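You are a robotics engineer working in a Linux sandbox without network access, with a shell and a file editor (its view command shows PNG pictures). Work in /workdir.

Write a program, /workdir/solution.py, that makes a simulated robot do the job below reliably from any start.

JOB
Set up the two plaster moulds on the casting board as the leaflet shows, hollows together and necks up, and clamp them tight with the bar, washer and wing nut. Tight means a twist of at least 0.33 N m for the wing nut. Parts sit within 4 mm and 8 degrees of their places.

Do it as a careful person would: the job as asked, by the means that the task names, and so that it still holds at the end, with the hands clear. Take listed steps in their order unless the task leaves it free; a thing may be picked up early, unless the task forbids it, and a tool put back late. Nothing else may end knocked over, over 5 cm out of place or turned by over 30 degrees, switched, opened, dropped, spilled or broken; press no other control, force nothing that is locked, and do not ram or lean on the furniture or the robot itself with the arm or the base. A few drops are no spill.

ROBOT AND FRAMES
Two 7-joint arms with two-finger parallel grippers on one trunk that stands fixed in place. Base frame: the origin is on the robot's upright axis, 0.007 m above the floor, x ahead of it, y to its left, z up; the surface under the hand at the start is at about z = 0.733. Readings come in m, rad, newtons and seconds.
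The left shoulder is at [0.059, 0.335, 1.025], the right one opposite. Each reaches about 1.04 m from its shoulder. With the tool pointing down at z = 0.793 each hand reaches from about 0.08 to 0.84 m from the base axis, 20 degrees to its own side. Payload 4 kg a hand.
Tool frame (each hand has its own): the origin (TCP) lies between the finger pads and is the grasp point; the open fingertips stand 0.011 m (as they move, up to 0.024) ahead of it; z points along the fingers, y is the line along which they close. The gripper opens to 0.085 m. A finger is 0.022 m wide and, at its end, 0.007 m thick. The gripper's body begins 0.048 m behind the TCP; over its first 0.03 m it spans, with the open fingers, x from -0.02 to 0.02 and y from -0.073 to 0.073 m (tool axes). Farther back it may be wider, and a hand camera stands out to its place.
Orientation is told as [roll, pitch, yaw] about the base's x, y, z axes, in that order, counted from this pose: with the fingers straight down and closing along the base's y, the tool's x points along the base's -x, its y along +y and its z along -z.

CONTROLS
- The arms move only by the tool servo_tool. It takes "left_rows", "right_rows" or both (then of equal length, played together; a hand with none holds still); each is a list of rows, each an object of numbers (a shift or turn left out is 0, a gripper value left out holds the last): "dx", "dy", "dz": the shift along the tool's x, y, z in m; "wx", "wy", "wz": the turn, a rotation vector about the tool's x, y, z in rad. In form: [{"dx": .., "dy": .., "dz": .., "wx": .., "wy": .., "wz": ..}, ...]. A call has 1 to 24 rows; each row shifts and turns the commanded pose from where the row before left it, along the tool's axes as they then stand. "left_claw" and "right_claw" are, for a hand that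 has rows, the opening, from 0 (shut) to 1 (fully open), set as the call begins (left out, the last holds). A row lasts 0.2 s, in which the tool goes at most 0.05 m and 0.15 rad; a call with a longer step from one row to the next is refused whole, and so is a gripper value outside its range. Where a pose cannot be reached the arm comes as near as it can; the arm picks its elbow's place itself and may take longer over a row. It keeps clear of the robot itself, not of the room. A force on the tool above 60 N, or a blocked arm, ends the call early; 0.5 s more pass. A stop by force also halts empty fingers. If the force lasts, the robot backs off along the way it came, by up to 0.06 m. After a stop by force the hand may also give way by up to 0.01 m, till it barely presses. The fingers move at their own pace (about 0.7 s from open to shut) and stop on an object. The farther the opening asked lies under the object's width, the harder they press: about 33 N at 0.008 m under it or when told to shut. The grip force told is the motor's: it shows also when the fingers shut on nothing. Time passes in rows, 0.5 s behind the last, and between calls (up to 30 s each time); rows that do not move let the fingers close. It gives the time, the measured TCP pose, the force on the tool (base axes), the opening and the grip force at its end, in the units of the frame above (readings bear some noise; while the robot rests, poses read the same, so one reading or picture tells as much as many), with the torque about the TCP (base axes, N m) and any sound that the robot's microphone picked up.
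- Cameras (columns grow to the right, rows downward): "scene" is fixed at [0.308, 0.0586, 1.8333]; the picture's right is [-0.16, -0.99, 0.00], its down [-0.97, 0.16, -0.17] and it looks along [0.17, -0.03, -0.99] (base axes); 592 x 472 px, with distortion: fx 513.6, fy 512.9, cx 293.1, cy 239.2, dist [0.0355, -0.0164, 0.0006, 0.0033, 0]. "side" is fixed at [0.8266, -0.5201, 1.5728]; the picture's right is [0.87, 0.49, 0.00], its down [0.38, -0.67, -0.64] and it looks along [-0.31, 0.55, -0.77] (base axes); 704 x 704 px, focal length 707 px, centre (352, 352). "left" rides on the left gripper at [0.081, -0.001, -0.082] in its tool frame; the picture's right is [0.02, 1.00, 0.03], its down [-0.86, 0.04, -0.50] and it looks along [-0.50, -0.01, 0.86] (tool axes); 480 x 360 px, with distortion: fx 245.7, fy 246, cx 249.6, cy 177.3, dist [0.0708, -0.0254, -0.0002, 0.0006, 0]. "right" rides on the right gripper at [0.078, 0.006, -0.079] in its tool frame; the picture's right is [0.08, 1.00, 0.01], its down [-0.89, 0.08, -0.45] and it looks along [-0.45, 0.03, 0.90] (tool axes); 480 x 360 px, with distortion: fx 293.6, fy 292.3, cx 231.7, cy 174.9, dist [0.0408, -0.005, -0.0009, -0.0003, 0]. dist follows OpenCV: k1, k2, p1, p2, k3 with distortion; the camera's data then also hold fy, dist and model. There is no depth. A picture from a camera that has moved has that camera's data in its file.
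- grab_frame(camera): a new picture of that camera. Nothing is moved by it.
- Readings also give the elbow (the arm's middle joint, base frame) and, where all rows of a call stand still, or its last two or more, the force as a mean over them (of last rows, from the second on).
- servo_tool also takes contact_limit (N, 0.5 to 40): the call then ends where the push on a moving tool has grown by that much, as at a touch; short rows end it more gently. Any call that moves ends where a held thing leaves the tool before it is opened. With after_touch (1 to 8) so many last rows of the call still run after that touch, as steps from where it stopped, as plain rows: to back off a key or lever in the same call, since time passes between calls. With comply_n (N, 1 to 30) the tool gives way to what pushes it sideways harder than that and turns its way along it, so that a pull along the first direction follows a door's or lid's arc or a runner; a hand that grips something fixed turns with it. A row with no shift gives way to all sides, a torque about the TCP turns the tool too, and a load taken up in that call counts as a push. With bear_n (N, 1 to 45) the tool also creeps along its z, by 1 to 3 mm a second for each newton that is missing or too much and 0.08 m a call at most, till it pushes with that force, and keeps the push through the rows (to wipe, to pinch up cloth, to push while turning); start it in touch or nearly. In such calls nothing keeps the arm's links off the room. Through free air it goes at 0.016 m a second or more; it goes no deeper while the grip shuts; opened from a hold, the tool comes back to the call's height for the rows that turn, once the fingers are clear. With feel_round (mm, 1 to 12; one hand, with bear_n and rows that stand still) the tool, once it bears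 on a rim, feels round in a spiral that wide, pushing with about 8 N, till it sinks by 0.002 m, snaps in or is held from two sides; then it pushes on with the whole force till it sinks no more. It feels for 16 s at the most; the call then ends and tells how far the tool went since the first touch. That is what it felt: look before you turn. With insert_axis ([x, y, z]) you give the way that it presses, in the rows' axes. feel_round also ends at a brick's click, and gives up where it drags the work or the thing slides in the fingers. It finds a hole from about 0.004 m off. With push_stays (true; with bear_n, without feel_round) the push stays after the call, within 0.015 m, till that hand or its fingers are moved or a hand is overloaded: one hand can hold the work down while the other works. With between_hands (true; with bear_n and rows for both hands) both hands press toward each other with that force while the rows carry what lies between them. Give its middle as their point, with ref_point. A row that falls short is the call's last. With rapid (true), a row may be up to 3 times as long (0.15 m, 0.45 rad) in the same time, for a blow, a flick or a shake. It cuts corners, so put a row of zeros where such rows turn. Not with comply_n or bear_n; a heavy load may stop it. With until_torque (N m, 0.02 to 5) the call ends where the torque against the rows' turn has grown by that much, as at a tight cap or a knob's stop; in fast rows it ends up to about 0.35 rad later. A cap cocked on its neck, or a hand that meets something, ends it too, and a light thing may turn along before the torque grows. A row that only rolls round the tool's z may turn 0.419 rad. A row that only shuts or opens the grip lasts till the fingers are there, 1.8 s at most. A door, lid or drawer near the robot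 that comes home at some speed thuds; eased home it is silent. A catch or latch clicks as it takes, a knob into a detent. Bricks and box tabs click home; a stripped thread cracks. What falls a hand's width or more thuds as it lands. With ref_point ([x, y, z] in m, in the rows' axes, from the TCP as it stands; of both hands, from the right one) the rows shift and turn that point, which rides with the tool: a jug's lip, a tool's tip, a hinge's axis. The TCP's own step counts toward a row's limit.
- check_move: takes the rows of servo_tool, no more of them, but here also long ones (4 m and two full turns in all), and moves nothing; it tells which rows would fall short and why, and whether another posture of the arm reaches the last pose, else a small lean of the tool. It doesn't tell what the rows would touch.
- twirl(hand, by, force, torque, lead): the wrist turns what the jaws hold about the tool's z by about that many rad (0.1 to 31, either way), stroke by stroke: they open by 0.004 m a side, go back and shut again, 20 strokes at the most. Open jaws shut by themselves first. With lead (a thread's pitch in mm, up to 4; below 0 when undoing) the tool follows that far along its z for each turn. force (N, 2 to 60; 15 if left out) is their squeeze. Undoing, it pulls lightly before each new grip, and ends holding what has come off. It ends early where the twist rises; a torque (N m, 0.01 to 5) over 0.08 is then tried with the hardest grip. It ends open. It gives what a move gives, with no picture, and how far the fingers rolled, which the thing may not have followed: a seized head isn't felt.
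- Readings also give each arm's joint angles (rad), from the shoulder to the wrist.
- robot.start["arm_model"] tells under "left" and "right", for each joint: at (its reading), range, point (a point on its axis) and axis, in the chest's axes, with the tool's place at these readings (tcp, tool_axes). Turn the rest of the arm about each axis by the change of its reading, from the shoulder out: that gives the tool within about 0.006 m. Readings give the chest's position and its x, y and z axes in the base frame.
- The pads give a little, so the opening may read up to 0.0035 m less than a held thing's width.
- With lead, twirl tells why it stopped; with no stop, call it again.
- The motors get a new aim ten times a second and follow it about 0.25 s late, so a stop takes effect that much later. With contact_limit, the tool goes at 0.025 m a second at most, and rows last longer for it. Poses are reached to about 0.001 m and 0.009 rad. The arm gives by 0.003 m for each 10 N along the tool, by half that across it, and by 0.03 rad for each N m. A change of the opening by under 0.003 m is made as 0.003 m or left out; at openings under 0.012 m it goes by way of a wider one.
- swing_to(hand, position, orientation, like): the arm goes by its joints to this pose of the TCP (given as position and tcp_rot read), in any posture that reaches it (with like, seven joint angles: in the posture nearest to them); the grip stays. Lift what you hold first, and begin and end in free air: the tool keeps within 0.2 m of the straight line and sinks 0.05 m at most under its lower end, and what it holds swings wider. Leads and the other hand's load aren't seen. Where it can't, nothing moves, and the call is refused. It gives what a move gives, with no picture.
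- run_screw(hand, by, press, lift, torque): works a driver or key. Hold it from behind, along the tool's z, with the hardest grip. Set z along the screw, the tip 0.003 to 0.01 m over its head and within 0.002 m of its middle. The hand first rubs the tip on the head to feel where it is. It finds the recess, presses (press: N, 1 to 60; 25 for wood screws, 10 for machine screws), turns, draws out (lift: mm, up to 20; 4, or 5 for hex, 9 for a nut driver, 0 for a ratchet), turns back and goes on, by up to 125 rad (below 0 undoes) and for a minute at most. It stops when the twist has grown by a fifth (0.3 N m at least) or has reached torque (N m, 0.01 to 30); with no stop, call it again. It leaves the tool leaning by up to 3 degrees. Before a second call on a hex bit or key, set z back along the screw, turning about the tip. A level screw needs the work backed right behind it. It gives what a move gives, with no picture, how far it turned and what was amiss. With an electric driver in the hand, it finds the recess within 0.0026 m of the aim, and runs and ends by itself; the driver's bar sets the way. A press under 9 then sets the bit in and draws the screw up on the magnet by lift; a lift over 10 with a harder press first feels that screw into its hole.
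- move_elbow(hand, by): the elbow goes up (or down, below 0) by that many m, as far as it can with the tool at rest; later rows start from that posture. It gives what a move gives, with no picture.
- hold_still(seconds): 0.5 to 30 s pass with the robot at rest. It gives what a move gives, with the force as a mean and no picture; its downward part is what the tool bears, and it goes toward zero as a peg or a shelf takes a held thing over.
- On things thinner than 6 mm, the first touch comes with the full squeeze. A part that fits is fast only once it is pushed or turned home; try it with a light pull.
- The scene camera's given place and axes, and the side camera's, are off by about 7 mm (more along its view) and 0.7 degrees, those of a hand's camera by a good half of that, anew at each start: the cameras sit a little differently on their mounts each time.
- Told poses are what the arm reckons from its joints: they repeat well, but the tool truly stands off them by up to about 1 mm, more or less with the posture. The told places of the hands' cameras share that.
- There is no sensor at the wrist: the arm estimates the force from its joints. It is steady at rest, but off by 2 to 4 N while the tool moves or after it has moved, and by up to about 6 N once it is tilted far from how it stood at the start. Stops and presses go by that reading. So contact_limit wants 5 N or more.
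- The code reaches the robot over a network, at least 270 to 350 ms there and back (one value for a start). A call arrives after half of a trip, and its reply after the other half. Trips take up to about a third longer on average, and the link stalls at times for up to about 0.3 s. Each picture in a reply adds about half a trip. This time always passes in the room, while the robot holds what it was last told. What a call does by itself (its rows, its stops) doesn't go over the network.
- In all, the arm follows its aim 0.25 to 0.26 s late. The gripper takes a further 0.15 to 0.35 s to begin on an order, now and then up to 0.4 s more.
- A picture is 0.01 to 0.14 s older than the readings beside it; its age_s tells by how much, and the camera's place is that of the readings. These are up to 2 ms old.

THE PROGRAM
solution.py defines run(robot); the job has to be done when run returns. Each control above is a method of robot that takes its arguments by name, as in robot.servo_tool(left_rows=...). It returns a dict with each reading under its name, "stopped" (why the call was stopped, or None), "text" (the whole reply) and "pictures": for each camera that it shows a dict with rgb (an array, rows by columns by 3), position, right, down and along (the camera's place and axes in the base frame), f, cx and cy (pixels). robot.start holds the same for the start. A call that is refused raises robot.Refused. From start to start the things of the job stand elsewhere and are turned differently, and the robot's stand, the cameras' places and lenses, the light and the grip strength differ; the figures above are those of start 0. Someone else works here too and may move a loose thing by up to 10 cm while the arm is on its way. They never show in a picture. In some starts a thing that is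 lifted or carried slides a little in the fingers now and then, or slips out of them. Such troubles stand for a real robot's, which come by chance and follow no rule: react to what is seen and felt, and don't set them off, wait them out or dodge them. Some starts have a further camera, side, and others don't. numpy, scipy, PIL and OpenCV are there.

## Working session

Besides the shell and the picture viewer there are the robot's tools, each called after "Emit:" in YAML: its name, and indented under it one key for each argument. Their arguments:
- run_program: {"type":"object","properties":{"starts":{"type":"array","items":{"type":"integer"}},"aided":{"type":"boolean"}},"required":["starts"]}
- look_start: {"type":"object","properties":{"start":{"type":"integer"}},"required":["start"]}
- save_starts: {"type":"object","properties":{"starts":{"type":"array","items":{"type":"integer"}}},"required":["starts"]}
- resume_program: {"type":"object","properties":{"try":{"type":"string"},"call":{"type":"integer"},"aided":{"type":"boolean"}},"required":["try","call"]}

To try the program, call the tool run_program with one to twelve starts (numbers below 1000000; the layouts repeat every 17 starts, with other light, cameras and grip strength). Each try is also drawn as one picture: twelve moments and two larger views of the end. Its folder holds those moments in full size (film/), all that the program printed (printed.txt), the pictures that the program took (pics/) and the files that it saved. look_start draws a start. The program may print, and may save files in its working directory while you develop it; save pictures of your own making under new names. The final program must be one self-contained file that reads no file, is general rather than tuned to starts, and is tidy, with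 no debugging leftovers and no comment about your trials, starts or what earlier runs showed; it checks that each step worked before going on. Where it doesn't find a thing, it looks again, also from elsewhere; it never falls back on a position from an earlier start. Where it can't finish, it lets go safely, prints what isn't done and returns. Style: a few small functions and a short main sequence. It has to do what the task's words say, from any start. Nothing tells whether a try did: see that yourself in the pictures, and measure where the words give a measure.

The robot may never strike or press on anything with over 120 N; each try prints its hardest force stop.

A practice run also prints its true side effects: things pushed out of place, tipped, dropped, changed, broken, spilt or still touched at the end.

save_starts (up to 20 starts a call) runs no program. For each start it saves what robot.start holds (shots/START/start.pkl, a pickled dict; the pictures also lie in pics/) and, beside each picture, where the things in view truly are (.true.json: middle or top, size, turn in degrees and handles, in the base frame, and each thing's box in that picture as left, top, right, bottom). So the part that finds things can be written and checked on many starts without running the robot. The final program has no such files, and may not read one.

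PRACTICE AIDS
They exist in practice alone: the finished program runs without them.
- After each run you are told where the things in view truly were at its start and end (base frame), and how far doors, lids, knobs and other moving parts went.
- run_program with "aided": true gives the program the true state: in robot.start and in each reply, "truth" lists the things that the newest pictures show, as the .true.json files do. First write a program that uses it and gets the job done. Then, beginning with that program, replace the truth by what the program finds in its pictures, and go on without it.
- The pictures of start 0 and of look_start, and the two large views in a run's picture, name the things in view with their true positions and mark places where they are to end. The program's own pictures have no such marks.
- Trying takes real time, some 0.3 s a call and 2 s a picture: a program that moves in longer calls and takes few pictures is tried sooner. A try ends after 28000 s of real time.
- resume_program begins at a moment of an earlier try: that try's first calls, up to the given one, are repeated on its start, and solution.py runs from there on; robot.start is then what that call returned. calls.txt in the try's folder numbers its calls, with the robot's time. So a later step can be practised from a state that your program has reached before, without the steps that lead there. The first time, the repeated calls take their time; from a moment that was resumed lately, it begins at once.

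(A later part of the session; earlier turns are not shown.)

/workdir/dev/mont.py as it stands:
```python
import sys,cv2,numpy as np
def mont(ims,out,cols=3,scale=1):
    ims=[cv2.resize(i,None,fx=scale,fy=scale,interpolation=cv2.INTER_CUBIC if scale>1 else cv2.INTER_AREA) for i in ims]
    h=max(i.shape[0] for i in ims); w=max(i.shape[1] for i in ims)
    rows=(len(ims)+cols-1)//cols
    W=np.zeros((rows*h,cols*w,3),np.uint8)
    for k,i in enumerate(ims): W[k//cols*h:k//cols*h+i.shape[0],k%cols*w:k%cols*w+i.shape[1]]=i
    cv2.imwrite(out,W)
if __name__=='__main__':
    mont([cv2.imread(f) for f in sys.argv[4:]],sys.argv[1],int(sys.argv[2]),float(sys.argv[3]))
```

```bash
cd /workdir && cat src/h_bench.py src/i_work.py
```

```text
# ---------------------------------------------------------------- what stands where

@dataclasses.dataclass(eq=False)
class Seat:
    """Where a part belongs: a pose on the first of a group of things that move as one."""
    shape: Shape
    group: list
    offset: np.ndarray
    mouth: float            # how far above the seat the part meets what guides it
    joins: list             # the group that the part belongs to once it is seated
    part: Thing = None

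    def pose(self):
        return self.group[0].pose @ self.offset

    def goals(self):
        """The poses in which the part may sit."""
        count = 16 if self.shape.size[0] < 0.03 else round(2 * np.pi / self.shape.period)
        return [(0.0, self.pose() @ turn(z=2 * np.pi * k / count)) for k in range(count)]


class Bench:
    """The arms, and what is known of the things on the table."""

    def __init__(self, robot):
        self.arms = [Arm(robot, "left"), Arm(robot, "right")]
        self.table, self.steps, self.area = ROUGH_TABLE, [], None
        self.standing, self.loose = [], []      # things that stay where they are, and parts still to be fetched
        self.views = []                         # pictures since anything was last moved
        self.random = np.random.default_rng(0)

    def things(self, but=None):
        return [thing for thing in self.standing + self.loose if thing is not but]

    def relief(self, but=None):
        return Relief(self.things(but), self.table)

    def open_seats(self):
        return [seat for step in self.steps for seat in step if not seat.part]

    def missing(self):
        shapes = [seat.shape for seat in self.open_seats()]
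        for thing in self.loose:
            shapes.remove(thing.shape)
        return shapes

    def travel(self, arm, tool, load=None):
        """Rises, and swings to a pose over the tool pose, with the hand and its load above all on the way."""
        for other in self.arms:
            if other is not arm and other.pose[1, 3] * other.side < 0.57:
                self.park(other)
        self.cross(arm, tool, load)

    def cross(self, arm, tool, load=None):
        ends = [complex(*(pose[:2, 3] - arm.shoulder[:2])) for pose in (arm.pose, tool)]
        arc = np.geomspace(*ends, 30)[:, None] + np.outer([0.04, 0.08, 0.12], np.exp(1j * np.arange(19) / 3)).ravel()
        below = self.relief().at(np.stack([arc.real, arc.imag], -1) + arm.shoulder[:2]).max()
        points = hand_points(WIDE_OPEN / 2, 0)
        if load:
            points = np.concatenate([points, apply(inv(load.grasp), load.thing.shape.edges[:, 0])])
        clear = max(below, self.table + (self.standing[0].shape.size[2] if self.steps else 0.26)) + 0.03
        start, end = (shift(z=max(clear - apply(pose, points)[:, 2].min(), 0)) @ pose for pose in (arm.pose, tool))
        if start[2, 3] > arm.pose[2, 3] + 0.06:
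            arm.move(shift(z=0.03) @ arm.aim, step=0.015)
        if start[2, 3] > arm.pose[2, 3] + 5 * MM:
            arm.move(arm.leaned(start))
        arm.swing(arm.leaned(end))

    def park(self, arm):
        self.cross(arm, level(0.3, 0.58 * arm.side, self.table + 0.31, -arm.side * np.pi / 2) @ DOWN)

    def look_from(self, arm, tool):
        self.travel(arm, tool)
        if arm.opening < WIDE_OPEN - MM:
            arm.release(WIDE_OPEN)
        self.views.append(arm.look())
        return self.views[-1]

    def survey(self, scatter=0.0):
        """Takes pictures of the whole table; with scatter, from other places than before."""
        for arm in self.arms:
            for x, y in ((0.38, 0.52), (0.4, 0.15), (0.58, 0.22), (0.6, 0.52)):
                spot = [x, y * arm.side, self.table + 0.315, -arm.side * np.pi / 2]
                spot += scatter * self.random.uniform(-1, 1, 4) * [0.06, 0.1, 0, 1.2]
                self.look_from(arm, level(*spot) @ DOWN)

    def find_missing(self):
        found = find_things(self.views, self.missing(), self.table, self.things())
        log_found(found)  # DEV
        self.loose += found

    def seek(self):
        """Looks for the parts whose places aren't known, from more and more places."""
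        for attempt in range(4):
            if attempt and self.missing():
                self.survey(scatter=1.0)
            if self.missing():
                self.find_missing()
        if self.missing():
            raise Stuck(f"a {self.missing()[0].name} is nowhere to be seen")

    def review(self, view, wanted):
        """Refits the loose things in a new view; forgets those that have gone, and looks for them in it."""
        self.views.append(view)
        for thing in list(self.loose):
            shape, others = thing.shape, self.things(but=thing)
            near = norm(thing.middle() - wanted.middle()) < 0.22
            if near and view.shows(shape, thing.pose, others) > (0.5 if thing is wanted else 0.9):
                pose = settle([view], shape, thing.pose, others, reaches=(7, 5, 3, 2, 2))
                best = Thing(shape, pose, likeness([view], shape, pose, others))
                if best.score < CERTAIN:
                    best = max([best, *guesses([view], shape, thing.pose, [thing.middle()], others)], key=lambda t: t.score)
                log_review(thing, best, thing is wanted, view)  # DEV
                if best.score < 0.85 * LIKELY[shape.stuff]:
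                    self.loose.remove(thing)
                    self.views = [view]
                elif thing is wanted or apart(shape, thing.pose, best.pose) > 5 * MM and best.score > CERTAIN:
                    thing.pose, thing.score = twin(shape, best.pose, thing.pose), best.score
        if self.missing():
            self.find_missing()


def leaflet_steps(board, scale):
    """The seats of all parts, step by step as the leaflet shows them."""
    foot, half, collar, bar, washer, nut = shapes = [
        foot_shape(), half_shape(), collar_shape(), bar_shape(), washer_shape(), nut_shape()]
    for shape in shapes:
        shape.rescale(scale)

    def seat(shape, group, x, z, mouth, yaw=0.0, joins=None):
        offset = level(x * scale * MM, 0, z * scale * MM, yaw)
        return Seat(shape, group, offset, mouth * scale * MM, group if joins is None else joins)

    base, moulds = [board], ([], [])
    return [[seat(foot, base, x, 19.4, 7.2, joins=mould) for x, mould in zip((-66, 66), moulds)],
            [seat(half, mould, 19.1, 15.6, 9.4) for mould in moulds],
            [seat(half, mould, -19.1, 15.6, 9.4, np.pi) for mould in moulds],
            [seat(collar, mould, 0, 91.3, 9.6) for mould in moulds],
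            [seat(bar, base, 0, 135.7, 39.9)],
            [seat(washer, base, 0, 149.6, 26)],
            [seat(nut, base, 0, 175.6, 0)]]


def take_stock(bench):
    """Finds the board, calibrates the cameras on it, and then finds the leaflet and the parts."""
    board, leaflet = board_shape(), leaflet_shape()
    for attempt in range(3):
        bench.survey(scatter=min(attempt, 1))
        pose = find_board(bench.views, board)
        if pose is None:
            continue
        views = [view for view in bench.views if view.shows(board, pose) > 0.6]
        for arm in bench.arms[::-1]:
            outward = np.arctan2(*(pose[:3, 3] - arm.shoulder)[1::-1])
            for spin, tilt in ((1.1, 0.2), (np.pi, 0.0), (5.2, 0.2)):
                tool = level(*pose[:2, 3], pose[2, 3] + 0.24, outward + spin * arm.side) @ turn(y=tilt) @ DOWN
                views.append(bench.look_from(arm, tool))
        pose, scale, share = calibrate(views, bench.arms, board, pose)
        for view in bench.views:
            view.pose = view.told @ view.arm.correction
        leaning = find_leaflet(bench.views, leaflet, pose[2, 3])
        log("calibrated", pose[:3, 3] * 1000, scale, share, leaning is not None)  # DEV
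        if share > 0.5 and leaning is not None:
            board.rescale(scale)
            bench.table, bench.standing = pose[2, 3], [Thing(board, pose), Thing(leaflet, leaning)]
            bench.steps = leaflet_steps(bench.standing[0], scale)
            bench.seek()
            bench.area = np.concatenate([apply(t.pose, corners(t.shape.boxes)[0]) for t in bench.things()])
            return
    raise Stuck("the casting board or the leaflet is nowhere to be seen")


# ---------------------------------------------------------------- carrying parts

def direct_move(bench, relief, thing, seats):
    """The cheapest move of a thing straight into one of the seats."""
    moves = [(best_move(bench.arms, relief, thing, seat.goals()), seat) for seat in seats if thing.pose[2, 2] > 0.9]
    return cheapest(dataclasses.replace(move, seat=seat) for move, seat in moves if move and move.cost < 2)


def side_move(bench, thing, seats, held=None, away_from=None):
    """The cheapest move that sets a thing down on the table, if it can be so that it can go on into a seat."""
    shape, relief = thing.shape, bench.relief(but=thing)
    rests = [np.eye(4)]
    if thing.pose[2, 2] < 0.9:
        rests += [rest @ turn(z=k * shape.period) for rest in shape.rests[1:] for k in range(1 + (shape.period < 4))]
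        rests += [turn(y=lean) for lean in (-0.35, 0.35) if shape.stuff == "steel"]

    def onward(goal):
        if away_from:
            return 20 * max(0.25 - norm(goal[:3, 3] - away_from.middle()), 0)
        if goal[2, 2] < 0.9:
            return 6 - 2 * goal[2, 2] + bench.random.uniform(0, 0.3)
        move = direct_move(bench, relief, Thing(shape, level(*goal[:2, 3], bench.table, yaw_of(goal))), seats)
        return move.cost if move else 3.0

    return best_move(bench.arms, relief, thing, free_places(relief, bench.area, shape, rests), onward, held)


def next_move(bench, seats):
    """A move into one of the seats, else one that brings a part nearer to that, else one that clears the way."""
    parts = [thing for thing in bench.loose if thing.shape is seats[0].shape]
    neighbours = sorted(bench.loose, key=lambda thing: norm(thing.middle() - parts[0].middle()))[1:3]
    move = (cheapest(direct_move(bench, bench.relief(but=part), part, seats) for part in parts)
            or cheapest(side_move(bench, part, seats) for part in parts)
            or next(filter(None, (side_move(bench, thing, [], away_from=parts[0]) for thing in neighbours)), None))
    if not move:
        raise Stuck(f"no hand can get at the {seats[0].shape.name}")
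    log_move(move)  # DEV
    return move


def pick(bench, move):
    """Takes the thing, looking again on the way down; tells whether it is in the hand."""
    arm, thing, planned = move.arm, move.thing, move.thing.pose

    def still_there():
        bench.review(arm.look(), thing)
        return (not bench.missing() and thing in bench.loose and apart(thing.shape, planned, thing.pose) < 8 * MM
                and bench.relief(but=thing).admits(shift(z=MM) @ thing.pose @ move.grasp, move.width, move.gap / 2))

    bench.travel(arm, planned @ move.grasp)
    if not still_there():
        return False
    hover = shift(z=max(0.06, bench.table + 0.12 - (planned @ move.grasp)[2, 3]))
    arm.move(arm.leaned(hover @ thing.pose @ move.grasp), opening=move.width + 2 * move.gap)
    if not (still_there() and lower(arm, thing.pose @ move.grasp) and still_there()):
        return False
    arm.creep(thing.pose @ move.grasp)
    if not arm.grip(move.width):
        arm.release(move.width + 2 * move.gap)
        return False
    bench.loose.remove(thing)
    bench.views = []
    return True


def lower(arm, tool):
    """Creeps to a pose, going on once after a stop, as the force reading may be off."""
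    return arm.creep(tool) or arm.creep(tool, step=3 * MM)


def look_holding(move):
    """Takes a picture and refits the held thing's pose in the hand from it."""
    view = move.arm.look()
    grasp = held_pose(view, move.thing.shape, move.grasp)
    move.grasp = move.grasp if grasp is None else grasp
    log_held(view, move)  # DEV
    view.near.append((move.thing.shape.boxes + [[-2 * MM], [2 * MM]], view.tool @ inv(move.grasp)))
    return view


def set_down(bench, move):
    """Sets the held thing on the table and looks how it lies."""
    arm = move.arm
    bench.travel(arm, move.goal @ move.grasp, move)
    look_holding(move)
    if lower(arm, shift(z=8 * MM) @ move.goal @ move.grasp):
        arm.creep(move.goal @ move.grasp, step=2 * MM)
    arm.release(move.width + 0.012)
    arm.move(arm.leaned(shift(z=0.07) @ arm.pose), step=0.015)
    bench.views = [arm.look()]


def approach(bench, move):
    """Brings the held part just over the mouth of its seat; returns its goal, as the pictures show it."""
    arm, seat = move.arm, move.seat
    spin, views = inv(seat.pose()) @ move.goal, []
    aside = 4 * MM if seat.shape.period > 4 else 0.0        # a half comes down clear of its mate
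    bench.travel(arm, move.goal @ move.grasp @ shift(-0.03, 0.055), move)
    for _ in range(2):
        views.append(look_holding(move))
        share = track(views, seat.group, bench.things())
        log_track(views[-1], seat, share, bench)  # DEV
        move.goal = seat.pose() @ spin
        if arm.pose[2, 3] > (move.goal @ move.grasp)[2, 3] + seat.mouth + 0.015:
            tool = move.goal @ shift(aside, 0, seat.mouth + 8 * MM) @ move.grasp
            arm.move(arm.leaned(shift(z=arm.pose[2, 3] - tool[2, 3]) @ tool), step=0.02)
            lower(arm, tool)
    arm.creep(move.goal @ shift(aside / 4, 0, seat.mouth + 2 * MM) @ move.grasp)


def height_over_seat(move):
    return (move.arm.pose @ inv(move.grasp))[2, 3] - move.goal[2, 3]


def insert(bench, move):
    """Lowers the held part into its seat; tells whether it went all the way."""
    for _ in range(3):
        approach(bench, move)
        for force in (7, 11):
            move.arm.creep(shift(z=-2.5 * MM) @ move.goal @ move.grasp, step=2 * MM, force=force)
            log("   over seat %.1f" % (height_over_seat(move) * 1000), move.arm.reply["stopped"])  # DEV
            if height_over_seat(move) < 2 * MM:
                return True
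    return False


def let_go(bench, move):
    """Lets go of a seated part, and looks whether it sits as it should."""
    arm, seat, shape = move.arm, move.seat, move.thing.shape
    arm.release(move.width + 0.012)
    arm.move(arm.leaned(shift(z=0.05) @ arm.pose), step=0.015)
    bench.views = [arm.look()]
    spread = [2 * MM, 2 * MM, 0.3 * MM, 0.02, 0.02, 0.05 if shape.period else 1e-4]
    x, share = fit([(bench.views[0], shape, bench.things())], lambda x: [move.goal @ nudge(x)], spread)
    log_seated(bench, move, x, share)  # DEV
    if share > FOUND and norm(x[:3]) < 3.5 * MM and norm(x[3:]) < 0.08:
        seat.part = Thing(shape, twin(shape, move.goal, seat.pose()))
        seat.joins.append(seat.part)
        bench.standing.append(seat.part)


def fill(bench, step):
    """Fills the seats of one step of the leaflet."""
    for _ in range(10 * len(step)):
        seats = [seat for seat in step if not seat.part]
        if not seats:
            return
        checkpoint(bench)  # DEV
        bench.seek()
        move = next_move(bench, seats)
        try:
            if not pick(bench, move):
                continue
            if not move.seat:
                set_down(bench, move)
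            elif move.thing.shape.stuff == "steel":
                screw_on(bench, move)
            elif insert(bench, move):
                let_go(bench, move)
            else:
                set_down(bench, side_move(bench, move.thing, seats, held=move))
        except Dropped:
            log("DROPPED")  # DEV
            bench.views = [move.arm.look()]
    raise Stuck(f"the {step[0].shape.name} won't go into its place")


def screw_on(bench, move):
    approach(bench, move)
    checkpoint(bench, move)  # DEV
    raise Stuck("screwing is not written")


def run(robot):
    bench = Bench(robot)
    try:
        take_stock(bench)
        for step in bench.steps:
            fill(bench, step)
    except Stuck as reason:
        print(f"Not done: {reason}.")
```

```bash
cd /workdir && cat dev/hooks.py dev/build.py
```

```text
# ---- development hooks
import pickle, time, traceback, os, base64, io
np.set_printoptions(precision=1, suppress=True, linewidth=200)
LOG = open('log.txt', 'w'); CALLS = open('trace.txt', 'w'); STATE = dict(n=0, truth=[], all={}, t=0, pic=0)
def log(*a):
    print(f"[{STATE['n']}]", *a, file=LOG, flush=True)
class Spy:
    def __init__(s, r): s.r = r; s.start = r.start; s.Refused = r.Refused
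    def __getattr__(s, name):
        def f(**k):
            brief = {a: (b if not a.endswith('rows') else (len(b), [round(sum(r.get(c, 0) for r in b) * 1000, 1) for c in ('dx', 'dy', 'dz', 'wx', 'wy', 'wz')])) for a, b in k.items() if a not in ('like', 'position', 'orientation')}
            STATE['n'] += 1
            try: r = getattr(s.r, name)(**k)
            except s.r.Refused as e:
                print(STATE['n'], name, brief, 'REFUSED', e, file=CALLS, flush=True); log('REFUSED', name, e); raise
            h = k.get('hand') or ('left' if 'left_rows' in k else 'right')
            if name == 'grab_frame':
                STATE['truth'] = r.get('truth') or []
                for t in STATE['truth']: STATE['all'][(t['name'], round(t['centre'][0] * 50), round(t['centre'][1] * 50))] = t
                print(STATE['n'], 'look', k, file=CALLS, flush=True)
            else:
                print(STATE['n'], name[:5], brief, '-> t%.0f' % r['t'], np.array(r[h + '_position']) * 1000, 'F', r[h + '_wrist_force'], 'T', r[h + '_ft_torque'], 'o', r[h + '_opening'], 'g', r[h + '_grasp_force'], 'q', np.array(r[h + '_joint angles']), r['stopped'] or '', [l for l in r['text'].split('\n') if not l.startswith(('left_', 'right_', 'chest', 't:'))], file=CALLS, flush=True)
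            return r
        return f
def true_err(shape, pose, pool=None):
    name = {'washer': 'thrust washer'}.get(shape.name, shape.name)
    tt = [t for t in (STATE['truth'] if pool is None else pool) if t['name'] == name]
    if not tt: return '-'
    m = shape.middle(pose); t = min(tt, key=lambda t: norm(m - t['centre'])); per = shape.period or 1e-3
    dy = yaw_of(pose) - np.radians(t['yaw']) - (np.pi / 2 if name == 'wing nut' else 0)
    return f"err {(m - t['centre']) * 1000} yaw {np.degrees((dy + per / 2) % per - per / 2):.1f} tilt {np.degrees(np.arccos(min(pose[2, 2], 1))):.1f}/{t['tilt']}"
def snap(view, items, tag):
    z = 2; im = cv2.resize(np.ascontiguousarray(view.rgb[:, :, ::-1]), None, fx=z, fy=z, interpolation=cv2.INTER_CUBIC)
    for k, (shape, pose, o) in enumerate(items):
        for u in (visible_edges(view, shape, pose, o)[1] + 0.5) * z - 0.5: cv2.circle(im, tuple(np.round(u).astype(int)), 1, [(0, 255, 0), (0, 0, 255), (255, 0, 255), (255, 200, 0)][k % 4], -1)
    cv2.putText(im, f"{STATE['n']} {tag}", (5, 25), 0, 0.9, (0, 255, 255), 2)
    cv2.imwrite(f"o{STATE['n']:03d}_{tag}.jpg", im)
def log_found(found):
    for t in found: log('  found', t.shape.name, t.middle() * 1000, '%.2f' % t.score, true_err(t.shape, t.pose, STATE['all'].values()))
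def log_review(thing, best, wanted, view):
    d = apart(thing.shape, thing.pose, best.pose)
    if wanted or d > .005 or best.score < LIKELY[thing.shape.stuff]:
        log('   review' if wanted else '   other', thing.shape.name, '%.2f moved %.1f' % (best.score, d * 1000), true_err(best.shape, best.pose))
        snap(view, [(best.shape, best.pose, ())], 'review' if wanted else 'other')
def log_move(m):
    a, b = m.thing.pose @ m.grasp, m.goal @ m.grasp
    log('MOVE', m.thing.shape.name, m.arm.name, 'seat' if m.seat else 'SIDE', 'cost %.2f' % m.cost, 'from', a[:3, 3] * 1000, 'to', b[:3, 3] * 1000, 'tilts', np.degrees(np.arcsin([a[2, 0], b[2, 0]])), 'w %.0f gap %.0f' % (m.width * 1000, m.gap * 1000), 'cpu %.0f' % time.process_time())
def log_held(view, m):
    p = view.tool @ inv(m.grasp); log('      ', true_err(m.thing.shape, p)); STATE['held'] = (m.thing.shape, p, ()); snap(view, [STATE['held']], 'held')
def log_track(view, seat, share, bench):
    log('   track %.2f' % share, true_err(seat.group[0].shape, seat.group[0].pose))
    snap(view, [(t.shape, t.pose, bench.things(but=t)) for t in seat.group], 'track')
def log_seated(bench, m, x, share):
    log('   seated %.2f' % share, x * 1000, 'goal', true_err(m.thing.shape, m.goal)); snap(bench.views[0], [(m.thing.shape, m.goal @ nudge(x), bench.things())], 'seated')
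def checkpoint(bench, move=None):
    views, bench.views = bench.views, []
    with open(f"cp{STATE['n']:03d}.pkl", 'wb') as f: pickle.dump(_flat((bench, move)), f)
    bench.views = views
def _flat(root):
    objs = {}
    def walk(o):
        if isinstance(o, Spy): return ('$robot',)
        if isinstance(o, (Bench, Arm, Thing, Shape, Seat, Move, list)):
            if id(o) not in objs:
                objs[id(o)] = None
                objs[id(o)] = ('list', [walk(v) for v in o]) if isinstance(o, list) else (type(o).__name__, {k: walk(v) for k, v in vars(o).items() if k != 'reply'})
            return ('$ref', id(o))
        return ('$val', o)
    return [walk(o) for o in root], objs
def _unflat(data, robot):
    roots, objs = data
    made = {k: [] if c == 'list' else object.__new__(globals()[c]) for k, (c, _) in objs.items()}
    def get(v): return robot if v[0] == '$robot' else made[v[1]] if v[0] == '$ref' else v[1]
    for k, (c, d) in objs.items():
        if c == 'list': made[k].extend(get(v) for v in d)
        else: vars(made[k]).update({a: get(v) for a, v in d.items()})
    return [get(r) for r in roots]
def restore(robot):
    import zlib
    bench, move = _unflat(pickle.loads(zlib.decompress(base64.b64decode(CHECKPOINT))), robot)
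    for a in bench.arms: a.read(robot.hold_still(seconds=0.5))
    return bench, move
_run = run
def run(robot):
    try: (resumed if 'resumed' in globals() else _run)(Spy(robot))
    except Exception: log(traceback.format_exc()); print(traceback.format_exc()[-600:])
    log('END cpu %.0f' % time.process_time())
"""build.py final | dev | resume CHECKPOINT.pkl SCRIPT.py  -> /workdir/solution.py"""
import glob,sys,base64,zlib
mode=sys.argv[1]
src=''.join(l for f in sorted(glob.glob('/workdir/src/*.py')) for l in open(f) if mode!='final' or '# DEV' not in l)
if mode!='final': src+=open('/workdir/dev/hooks.py').read()
if mode=='resume':
    src+='CHECKPOINT=%r\n'%base64.b64encode(zlib.compress(open(sys.argv[2],'rb').read())).decode()+open(sys.argv[3]).read()
compile(src,'solution.py','exec'); open('/workdir/solution.py','w').write(src); print(mode,len(src.split('\n')),'lines')
```

```bash
cd /workdir && for s in 0 3 10; do echo == $s; cut -c1-170 runs/008_start$s/log.txt | tail -45; done
```

```text
== 0
[237]        err [0.1 0.2 4.4] yaw -0.5 tilt 0.3/0
[237]    track 0.66 err [ 0.4 -0.2  3.7] yaw 0.7 tilt 0.0/0
[239]    over seat 1.6 stopped in row 22 (left hand): the force on the tool changed by as much as was asked; the commanded pose now lies on the row's line, as far along a
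[242]    seated 0.86 [ 0.1 -0.3  0.2  0.3 -7.6 -3.4] goal err [-0.6  0.8  2. ] yaw -0.3 tilt 0.0/0
[242] MOVE washer right seat cost 0.10 from [ 559.5 -185.1  763. ] to [627.3  43.2 905.2] tilts [5. 5.] w 26 gap 9 cpu 27
[246]    review washer 0.75 moved 0.5 err [1.2 0.4 3.6] yaw -0.0 tilt 0.0/0
[248]    review washer 0.82 moved 0.4 err [0.8 0.3 3.6] yaw -0.0 tilt 0.0/0
[250]    review washer 0.78 moved 0.7 err [0.1 0.1 3.7] yaw -0.0 tilt 0.0/0
[253] MOVE washer right seat cost 0.10 from [ 558.2 -184.9  763. ] to [627.3  43.2 905.2] tilts [5. 5.] w 26 gap 9 cpu 28
[257]    review washer 0.75 moved 1.6 err [0.6 0.6 3.6] yaw -0.0 tilt 0.0/0
[259]    review washer 0.82 moved 0.6 err [0.3 0.2 3.6] yaw -0.0 tilt 0.0/0
[261]    review washer 0.82 moved 0.6 err [-0.3  0.4  3.7] yaw -0.0 tilt 0.0/0
[264] MOVE washer right seat cost 0.10 from [ 558.8 -184.6  763.1] to [627.3  43.2 905.2] tilts [5. 5.] w 26 gap 9 cpu 28
[268]    review washer 0.73 moved 1.0 err [0.3 1.1 3.7] yaw -0.0 tilt 0.0/0
[270]    review washer 0.82 moved 0.5 err [0.1 0.6 3.7] yaw -0.0 tilt 0.0/0
[272]    review washer 0.77 moved 0.7 err [-0.6  0.7  3.8] yaw -0.0 tilt 0.0/0
[275] MOVE washer right seat cost 0.10 from [ 558.5 -184.3  763.2] to [627.3  43.2 905.2] tilts [5. 5.] w 26 gap 9 cpu 28
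[279]    review washer 0.74 moved 1.3 err [0.7 1.  3.8] yaw -0.0 tilt 0.0/0
[281]    review washer 0.81 moved 0.7 err [0.1 0.8 3.7] yaw -0.0 tilt 0.0/0
[283]    review washer 0.79 moved 0.6 err [-0.5  0.7  3.9] yaw -0.0 tilt 0.0/0
[286] MOVE washer right seat cost 0.10 from [ 558.6 -184.3  763.2] to [627.3  43.2 905.2] tilts [5. 5.] w 26 gap 9 cpu 29
[290]    review washer 0.73 moved 6.2 err [0.2 0.7 3.8] yaw -0.0 tilt 0.0/0
[292]    review washer 0.82 moved 0.4 err [-0.2  0.6  3.8] yaw -0.0 tilt 0.0/0
[294]    review washer 0.82 moved 0.4 err [-0.6  0.5  4. ] yaw -0.0 tilt 0.0/0
[297] MOVE washer right seat cost 0.10 from [ 559.5 -178.5  763.4] to [627.3  43.2 905.2] tilts [5. 5.] w 26 gap 9 cpu 29
[301]    review washer 0.74 moved 2.5 err [-0.5  1.   4. ] yaw -0.0 tilt 0.0/0
[303]    review washer 0.82 moved 0.7 err [0.  0.6 3.9] yaw -0.0 tilt 0.0/0
[305]    review washer 0.80 moved 0.7 err [-0.6  0.4  4.1] yaw -0.0 tilt 0.0/0
[308] MOVE washer right seat cost 0.10 from [ 559.5 -181.6  763.4] to [627.3  43.2 905.2] tilts [5. 5.] w 26 gap 9 cpu 29
[312]    review washer 0.73 moved 0.7 err [1.1 0.6 4. ] yaw 0.0 tilt 0.0/0
[314]    review washer 0.82 moved 0.3 err [1.  0.3 4. ] yaw 0.0 tilt 0.0/0
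[316]    review washer 0.80 moved 0.7 err [0.4 0.1 4.1] yaw 0.0 tilt 0.0/0
[319] MOVE washer right seat cost 0.10 from [ 559.5 -181.9  763.5] to [627.3  43.2 905.2] tilts [5. 5.] w 26 gap 9 cpu 30
[323]    review washer 0.72 moved 0.8 err [0.9 0.7 4.1] yaw 0.0 tilt 0.0/0
[325]    review washer 0.81 moved 0.4 err [0.5 0.5 4. ] yaw 0.0 tilt 0.0/0
[327]    review washer 0.80 moved 0.6 err [-0.1  0.2  4. ] yaw 0.0 tilt 0.0/0
[330] MOVE washer right seat cost 0.10 from [ 559.  -181.8  763.3] to [627.3  43.2 905.2] tilts [5. 5.] w 26 gap 9 cpu 30
[334]    review washer 0.73 moved 0.8 err [0.7 0.8 3.9] yaw 0.0 tilt 0.0/0
[336]    review washer 0.82 moved 0.5 err [0.4 0.3 3.9] yaw 0.0 tilt 0.0/0
[338]    review washer 0.81 moved 0.4 err [-0.   0.3  4. ] yaw 0.0 tilt 0.0/0
[341] MOVE washer right seat cost 0.10 from [ 559.  -182.7  763.3] to [627.3  43.2 905.2] tilts [5. 5.] w 26 gap 9 cpu 30
[345]    review washer 0.74 moved 1.7 err [0.5 0.9 3.9] yaw 0.0 tilt 0.0/0
[347]    review washer 0.82 moved 0.5 err [0.8 0.5 3.8] yaw 0.0 tilt 0.0/0
[349]    review washer 0.81 moved 0.9 err [-0.1  0.2  3.8] yaw 0.0 tilt 0.0/0
[352] END cpu 30
== 3
[271]    held washer share 0.85 [ 0.2 -0.1  0.5  0.8 -4.8 -0. ]
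[271]        err [0.2 0.5 0.1] yaw -0.0 tilt 0.4/0
[271]    track 0.52 err [ 1.1  0.1 -0.2] yaw 0.1 tilt 0.0/0
[274]    held washer share 0.85 [-0.5 -0.1  0.5  0.6 -1.3  0. ]
[274]        err [-0.3  1.1 -0.9] yaw -0.0 tilt 0.1/0
[274]    track 0.58 err [ 0.5  0.  -0.2] yaw -0.2 tilt 0.0/0
[276]    over seat 1.6 stopped in row 15 (left hand): the force on the tool changed by as much as was asked; the commanded pose now lies on the row's line, as far along a
[279]    seated 0.89 [  0.2   0.2   0.1  -2.5 -15.1  -0. ] goal err [ 0.5  1.  -2.6] yaw 0.0 tilt 0.0/0
[279] MOVE wing nut right SIDE cost 1.50 from [ 569.9 -355.6  761.5] to [542.4 186.  763.8] tilts [-40.   54.9] w 44 gap 9 cpu 31
[284]    review wing nut 0.76 moved 0.8 err [-0.2 -0.5 -0.7] yaw 0.6 tilt 115.0/115
[286]    review wing nut 0.30 moved 48.5 err [15.  10.7 -0.7] yaw 77.4 tilt 115.0/115
[307]   found wing nut [ 563.  -368.7  743.3] 0.60 err [-0.   0.3 -0.7] yaw -0.2 tilt 115.0/115
[307] MOVE wing nut right SIDE cost 1.50 from [ 568.8 -357.5  761.5] to [542.8 186.  761.4] tilts [-35.   59.9] w 44 gap 9 cpu 37
[311]    review wing nut 0.75 moved 0.8 err [-0.1 -0.4 -0.6] yaw -0.0 tilt 115.0/115
[313]    review wing nut 0.33 moved 42.2 err [14.3  7.9 -0.6] yaw 66.2 tilt 115.0/115
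[334]   found wing nut [ 562.8 -368.9  743.2] 0.61 err [-0.2  0.1 -0.8] yaw 0.5 tilt 115.0/115
[334] MOVE wing nut right SIDE cost 1.50 from [ 568.5 -357.6  761.4] to [542.8 186.  761.4] tilts [-35.   59.9] w 44 gap 9 cpu 41
[338]    review wing nut 0.78 moved 0.6 err [ 0.  -0.3 -0.6] yaw 1.0 tilt 115.0/115
[340]    review wing nut 0.38 moved 40.9 err [13.4  7.6 -0.6] yaw 66.7 tilt 115.0/115
[361]   found wing nut [ 562.9 -368.8  743.1] 0.57 err [-0.1  0.2 -0.9] yaw 0.5 tilt 115.0/115
[361] MOVE wing nut right SIDE cost 1.50 from [ 569.7 -355.2  761.4] to [542.4 186.  763.8] tilts [-40.   54.9] w 44 gap 9 cpu 46
[365]    review wing nut 0.75 moved 1.9 err [-0.6 -0.4 -0.6] yaw -2.1 tilt 115.0/115
[367]    review wing nut 0.31 moved 35.0 err [10.8  1.1 -0.9] yaw 58.9 tilt 115.0/115
[388]   found wing nut [ 563.  -369.   743.3] 0.61 err [-0.   0.  -0.7] yaw -0.7 tilt 115.0/115
[388] MOVE wing nut right SIDE cost 1.50 from [ 568.9 -357.8  761.5] to [542.8 186.  761.4] tilts [-35.   59.9] w 44 gap 9 cpu 51
[392]    review wing nut 0.75 moved 0.5 err [-0.2 -0.2 -0.5] yaw -0.9 tilt 115.0/115
[394]    review wing nut 0.38 moved 40.9 err [13.5  7.2 -0.5] yaw 64.9 tilt 115.0/115
[414]   found wing nut [ 562.8 -368.8  743.2] 0.61 err [-0.2  0.2 -0.8] yaw -0.3 tilt 115.0/115
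[414] MOVE wing nut right SIDE cost 1.50 from [ 568.6 -357.6  761.4] to [542.8 186.  761.4] tilts [-35.   59.9] w 44 gap 9 cpu 56
[418]    review wing nut 0.76 moved 1.2 err [-0.3 -0.4 -0.6] yaw -1.9 tilt 115.0/115
[420]    review wing nut 0.39 moved 39.4 err [12.1  5.5 -0.7] yaw 64.7 tilt 115.0/115
[420] MOVE wing nut right SIDE cost 1.54 from [ 568.4 -354.9  762.1] to [618.3 160.  759.5] tilts [-30.   64.9] w 44 gap 9 cpu 57
[426]    review wing nut 0.77 moved 38.5 err [-0.   0.1 -0.6] yaw -0.8 tilt 115.0/115
[426] MOVE wing nut right SIDE cost 1.50 from [ 568.9 -357.7  761.6] to [542.8 186.  761.4] tilts [-35.   59.9] w 44 gap 9 cpu 58
[432]    review wing nut 0.77 moved 0.3 err [-0.  -0.2 -0.5] yaw -0.7 tilt 115.0/115
[434]    review wing nut 0.38 moved 40.1 err [13.3  7.7 -0.6] yaw 63.1 tilt 115.0/115
[455]   found wing nut [ 562.9 -368.9  743.2] 0.72 err [-0.1  0.1 -0.8] yaw -0.7 tilt 115.0/115
[455] MOVE wing nut right SIDE cost 1.50 from [ 570.  -355.5  761.5] to [542.4 186.  763.8] tilts [-40.   54.9] w 44 gap 9 cpu 63
[459]    review wing nut 0.75 moved 1.1 err [-0.4 -0.4 -0.6] yaw -1.7 tilt 115.0/115
[461]    review wing nut 0.32 moved 45.0 err [13.9  9.2 -0.6] yaw 70.1 tilt 115.0/115
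[499]   found wing nut [ 562.8 -369.   743.1] 0.58 err [-0.2  0.  -0.9] yaw -0.0 tilt 115.0/115
[499] MOVE wing nut right SIDE cost 1.50 from [ 569.7 -355.5  761.4] to [542.4 186.  763.8] tilts [-40.   54.9] w 44 gap 9 cpu 73
[503]    review wing nut 0.79 moved 0.8 err [-0.3 -0.7 -0.7] yaw -0.2 tilt 115.0/115
[505]    review wing nut 0.32 moved 49.8 err [15.4 11.4 -0.7] yaw 77.5 tilt 115.0/115
[505] END cpu 74
== 10
[262] MOVE clamp bar left seat cost 0.00 from [302.7  95.3 770.7] to [495.2  75.  916.1] tilts [0. 0.] w 45 gap 9 cpu 39
[265]    review clamp bar 0.96 moved 0.4 err [-0.2  0.5 -1. ] yaw -0.2 tilt 0.0/0
[267]    review clamp bar 0.95 moved 0.7 err [-0.4  0.3 -0.5] yaw -0.2 tilt 0.0/0
[269]    review clamp bar 0.25 moved 0.2 err [-0.5  0.3 -0.7] yaw -0.3 tilt 0.0/0
[289]   found clamp bar [302.6  95.3 753.6] 0.91 err [-0.4  0.3 -1.4] yaw -0.2 tilt 0.0/0
[289] MOVE clamp bar left seat cost 0.00 from [302.6  95.3 770.6] to [495.2  75.  916.1] tilts [0. 0.] w 45 gap 9 cpu 41
[291]    review clamp bar 0.96 moved 0.6 err [-0.1  0.6 -1.1] yaw -0.2 tilt 0.0/0
[293]    review clamp bar 0.95 moved 0.8 err [-0.5  0.3 -0.6] yaw -0.2 tilt 0.0/0
[295]    review clamp bar 0.25 moved 0.1 err [-0.5  0.4 -0.7] yaw -0.2 tilt 0.0/0
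[315]   found clamp bar [302.5  95.3 754.2] 0.92 err [-0.5  0.3 -0.8] yaw -0.2 tilt 0.0/0
[315] MOVE clamp bar left seat cost 0.00 from [302.5  95.3 771.1] to [495.2  75.  916.1] tilts [0. 0.] w 45 gap 9 cpu 44
[317]    review clamp bar 0.96 moved 0.5 err [-0.1  0.4 -0.7] yaw -0.2 tilt 0.0/0
[319]    review clamp bar 0.95 moved 0.4 err [-0.3  0.5 -0.5] yaw -0.2 tilt 0.0/0
[321]    review clamp bar 0.00 moved 0.3 err [-0.6  0.4 -0.7] yaw -0.2 tilt 0.0/0
[341]   found clamp bar [302.6  95.4 753.6] 0.92 err [-0.4  0.4 -1.4] yaw -0.3 tilt 0.0/0
[341] MOVE clamp bar left seat cost 0.00 from [302.6  95.4 770.6] to [495.2  75.  916.1] tilts [0. 0.] w 45 gap 9 cpu 46
[344]    review clamp bar 0.96 moved 0.7 err [-0.1  0.9 -1.2] yaw -0.2 tilt 0.0/0
[346]    review clamp bar 0.95 moved 0.8 err [-0.4  0.4 -0.7] yaw -0.2 tilt 0.0/0
[348]    review clamp bar 0.26 moved 0.3 err [-0.5  0.2 -0.8] yaw -0.3 tilt 0.0/0
[368]   found clamp bar [302.7  95.2 754.3] 0.92 err [-0.3  0.2 -0.7] yaw -0.4 tilt 0.0/0
[368] MOVE clamp bar left seat cost 0.00 from [302.7  95.2 771.3] to [495.2  75.  916.1] tilts [0. 0.] w 45 gap 9 cpu 48
[370]    review clamp bar 0.96 moved 0.9 err [ 0.1  0.5 -0.5] yaw -0.2 tilt 0.0/0
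[372]    review clamp bar 0.95 moved 0.7 err [-0.5  0.3 -0.6] yaw -0.2 tilt 0.0/0
[374]    review clamp bar 0.25 moved 0.2 err [-0.5  0.4 -0.6] yaw -0.3 tilt 0.0/0
[393]   found clamp bar [302.6  95.3 754.1] 0.93 err [-0.4  0.3 -0.9] yaw -0.2 tilt 0.0/0
[393] MOVE clamp bar left seat cost 0.00 from [302.6  95.3 771.1] to [495.2  75.  916.1] tilts [0. 0.] w 45 gap 9 cpu 50
[396]    review clamp bar 0.96 moved 0.5 err [-0.2  0.4 -0.7] yaw -0.2 tilt 0.0/0
[398]    review clamp bar 0.96 moved 0.6 err [-0.5  0.1 -0.5] yaw -0.2 tilt 0.0/0
[400]    review clamp bar 0.25 moved 0.4 err [-0.7  0.4 -0.5] yaw -0.3 tilt 0.0/0
[420]   found clamp bar [302.4  95.2 754.2] 0.92 err [-0.6  0.2 -0.8] yaw -0.3 tilt 0.0/0
[420] MOVE clamp bar left seat cost 0.00 from [302.4  95.2 771.2] to [495.2  75.  916.1] tilts [0. 0.] w 45 gap 9 cpu 52
[423]    review clamp bar 0.96 moved 0.7 err [-0.1  0.6 -0.6] yaw -0.2 tilt 0.0/0
[425]    review clamp bar 0.95 moved 0.6 err [-0.5  0.3 -0.5] yaw -0.2 tilt 0.0/0
[427]    review clamp bar 0.25 moved 0.3 err [-0.5  0.3 -0.8] yaw -0.2 tilt 0.0/0
[447]   found clamp bar [302.6  95.1 754.1] 0.93 err [-0.4  0.1 -0.9] yaw -0.2 tilt 0.0/0
[447] MOVE clamp bar left seat cost 0.00 from [302.6  95.1 771.1] to [495.2  75.  916.1] tilts [0. 0.] w 45 gap 9 cpu 54
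[450]    review clamp bar 0.96 moved 0.5 err [-0.1  0.4 -0.7] yaw -0.2 tilt 0.0/0
[452]    review clamp bar 0.96 moved 0.5 err [-0.5  0.3 -0.6] yaw -0.2 tilt 0.0/0
[454]    review clamp bar 0.26 moved 0.2 err [-0.6  0.2 -0.6] yaw -0.3 tilt 0.0/0
[474]   found clamp bar [302.5  95.1 754.2] 0.93 err [-0.5  0.1 -0.8] yaw -0.3 tilt 0.0/0
[474] MOVE clamp bar left seat cost 0.00 from [302.5  95.1 771.2] to [495.2  75.  916.1] tilts [0. 0.] w 45 gap 9 cpu 56
[477]    review clamp bar 0.96 moved 0.7 err [-0.1  0.6 -0.7] yaw -0.2 tilt 0.0/0
[479]    review clamp bar 0.96 moved 0.6 err [-0.5  0.2 -0.4] yaw -0.2 tilt 0.0/0
[481]    review clamp bar 0.26 moved 0.6 err [-0.6  0.5 -0.8] yaw -0.3 tilt 0.0/0
[481] END cpu 56
```

```bash
cd /workdir && sed -n '249,254p' runs/008_start0/trace.txt | cut -c1-420; python3 dev/mont.py /tmp/m.jpg 3 0.55 runs/008_start0/o250_review.jpg runs/008_start3/o284_review.jpg runs/008_start3/o286_review.jpg runs/008_start10/o267_review.jpg runs/008_start10/o269_review.jpg runs/008_start0/o257_review.jpg
```

```text
249 servo {'right_rows': (5, [-8.7, -0.3, 92.5, -0.0, -0.9, 0.2]), 'contact_limit': 7} -> t572 [ 558.6 -185.4  762.4] F [0.2, -1.4, 1.3] T [-0.04, 0.08, 0.1] o 0.0449 g 0.0 q [ 0.3  0.8  0.   1.7  0.   0.6 -0.3]  ["right joints allow a turn about the tool's z of: [3.665, -4.189]"]
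250 look {'camera': 'right'}
251 servo {'right_rows': (1, [-0.5, -0.1, -0.4, -0.4, -0.9, -0.8]), 'contact_limit': 7} -> t574 [ 558.9 -185.3  762.9] F [0.1, -1.3, 1.3] T [-0.06, 0.06, 0.11] o 0.0449 g 0.1 q [ 0.3  0.8  0.   1.7  0.   0.6 -0.3]  ["right joints allow a turn about the tool's z of: [3.665, -4.189]"]
252 servo {'right_rows': (1, [0.0, 0.0, 0.0, 0.0, 0.0, 0.0]), 'right_claw': 0.1668528030937161} -> t575 [ 560.2 -185.   766.2] F [-1.5, -1.2, 2.4] T [-0.16, -0.23, 0.05] o 0.0144 g 0.0 q [ 0.3  0.8  0.   1.7  0.   0.6 -0.3]  ["right joints allow a turn about the tool's z of: [3.665, -4.189]"]
253 servo {'right_rows': (1, [0.0, 0.0, 0.0, 0.0, 0.0, 0.0]), 'right_claw': 0.5197939795643044} -> t577 [ 560.4 -184.9  766.3] F [-1.1, -0.4, 0.0] T [-0.3, -0.14, 0.01] o 0.0449 g 0.0 q [ 0.3  0.8  0.   1.7  0.   0.6 -0.3]  ["right joints allow a turn about the tool's z of: [3.665, -4.189]"]
254 servo {'right_rows': (3, [2.7, -0.1, -29.9, 0.0, 0.0, 0.0])} -> t579 [ 558.9 -184.7  794.4] F [0.4, -1.1, 1.1] T [0.02, -0.06, 0.12] o 0.0449 g 0.1 q [ 0.3  0.7 -0.   1.7  0.   0.6 -0.3]  ["right joints allow a turn about the tool's z of: [3.665, -4.189]"]
```

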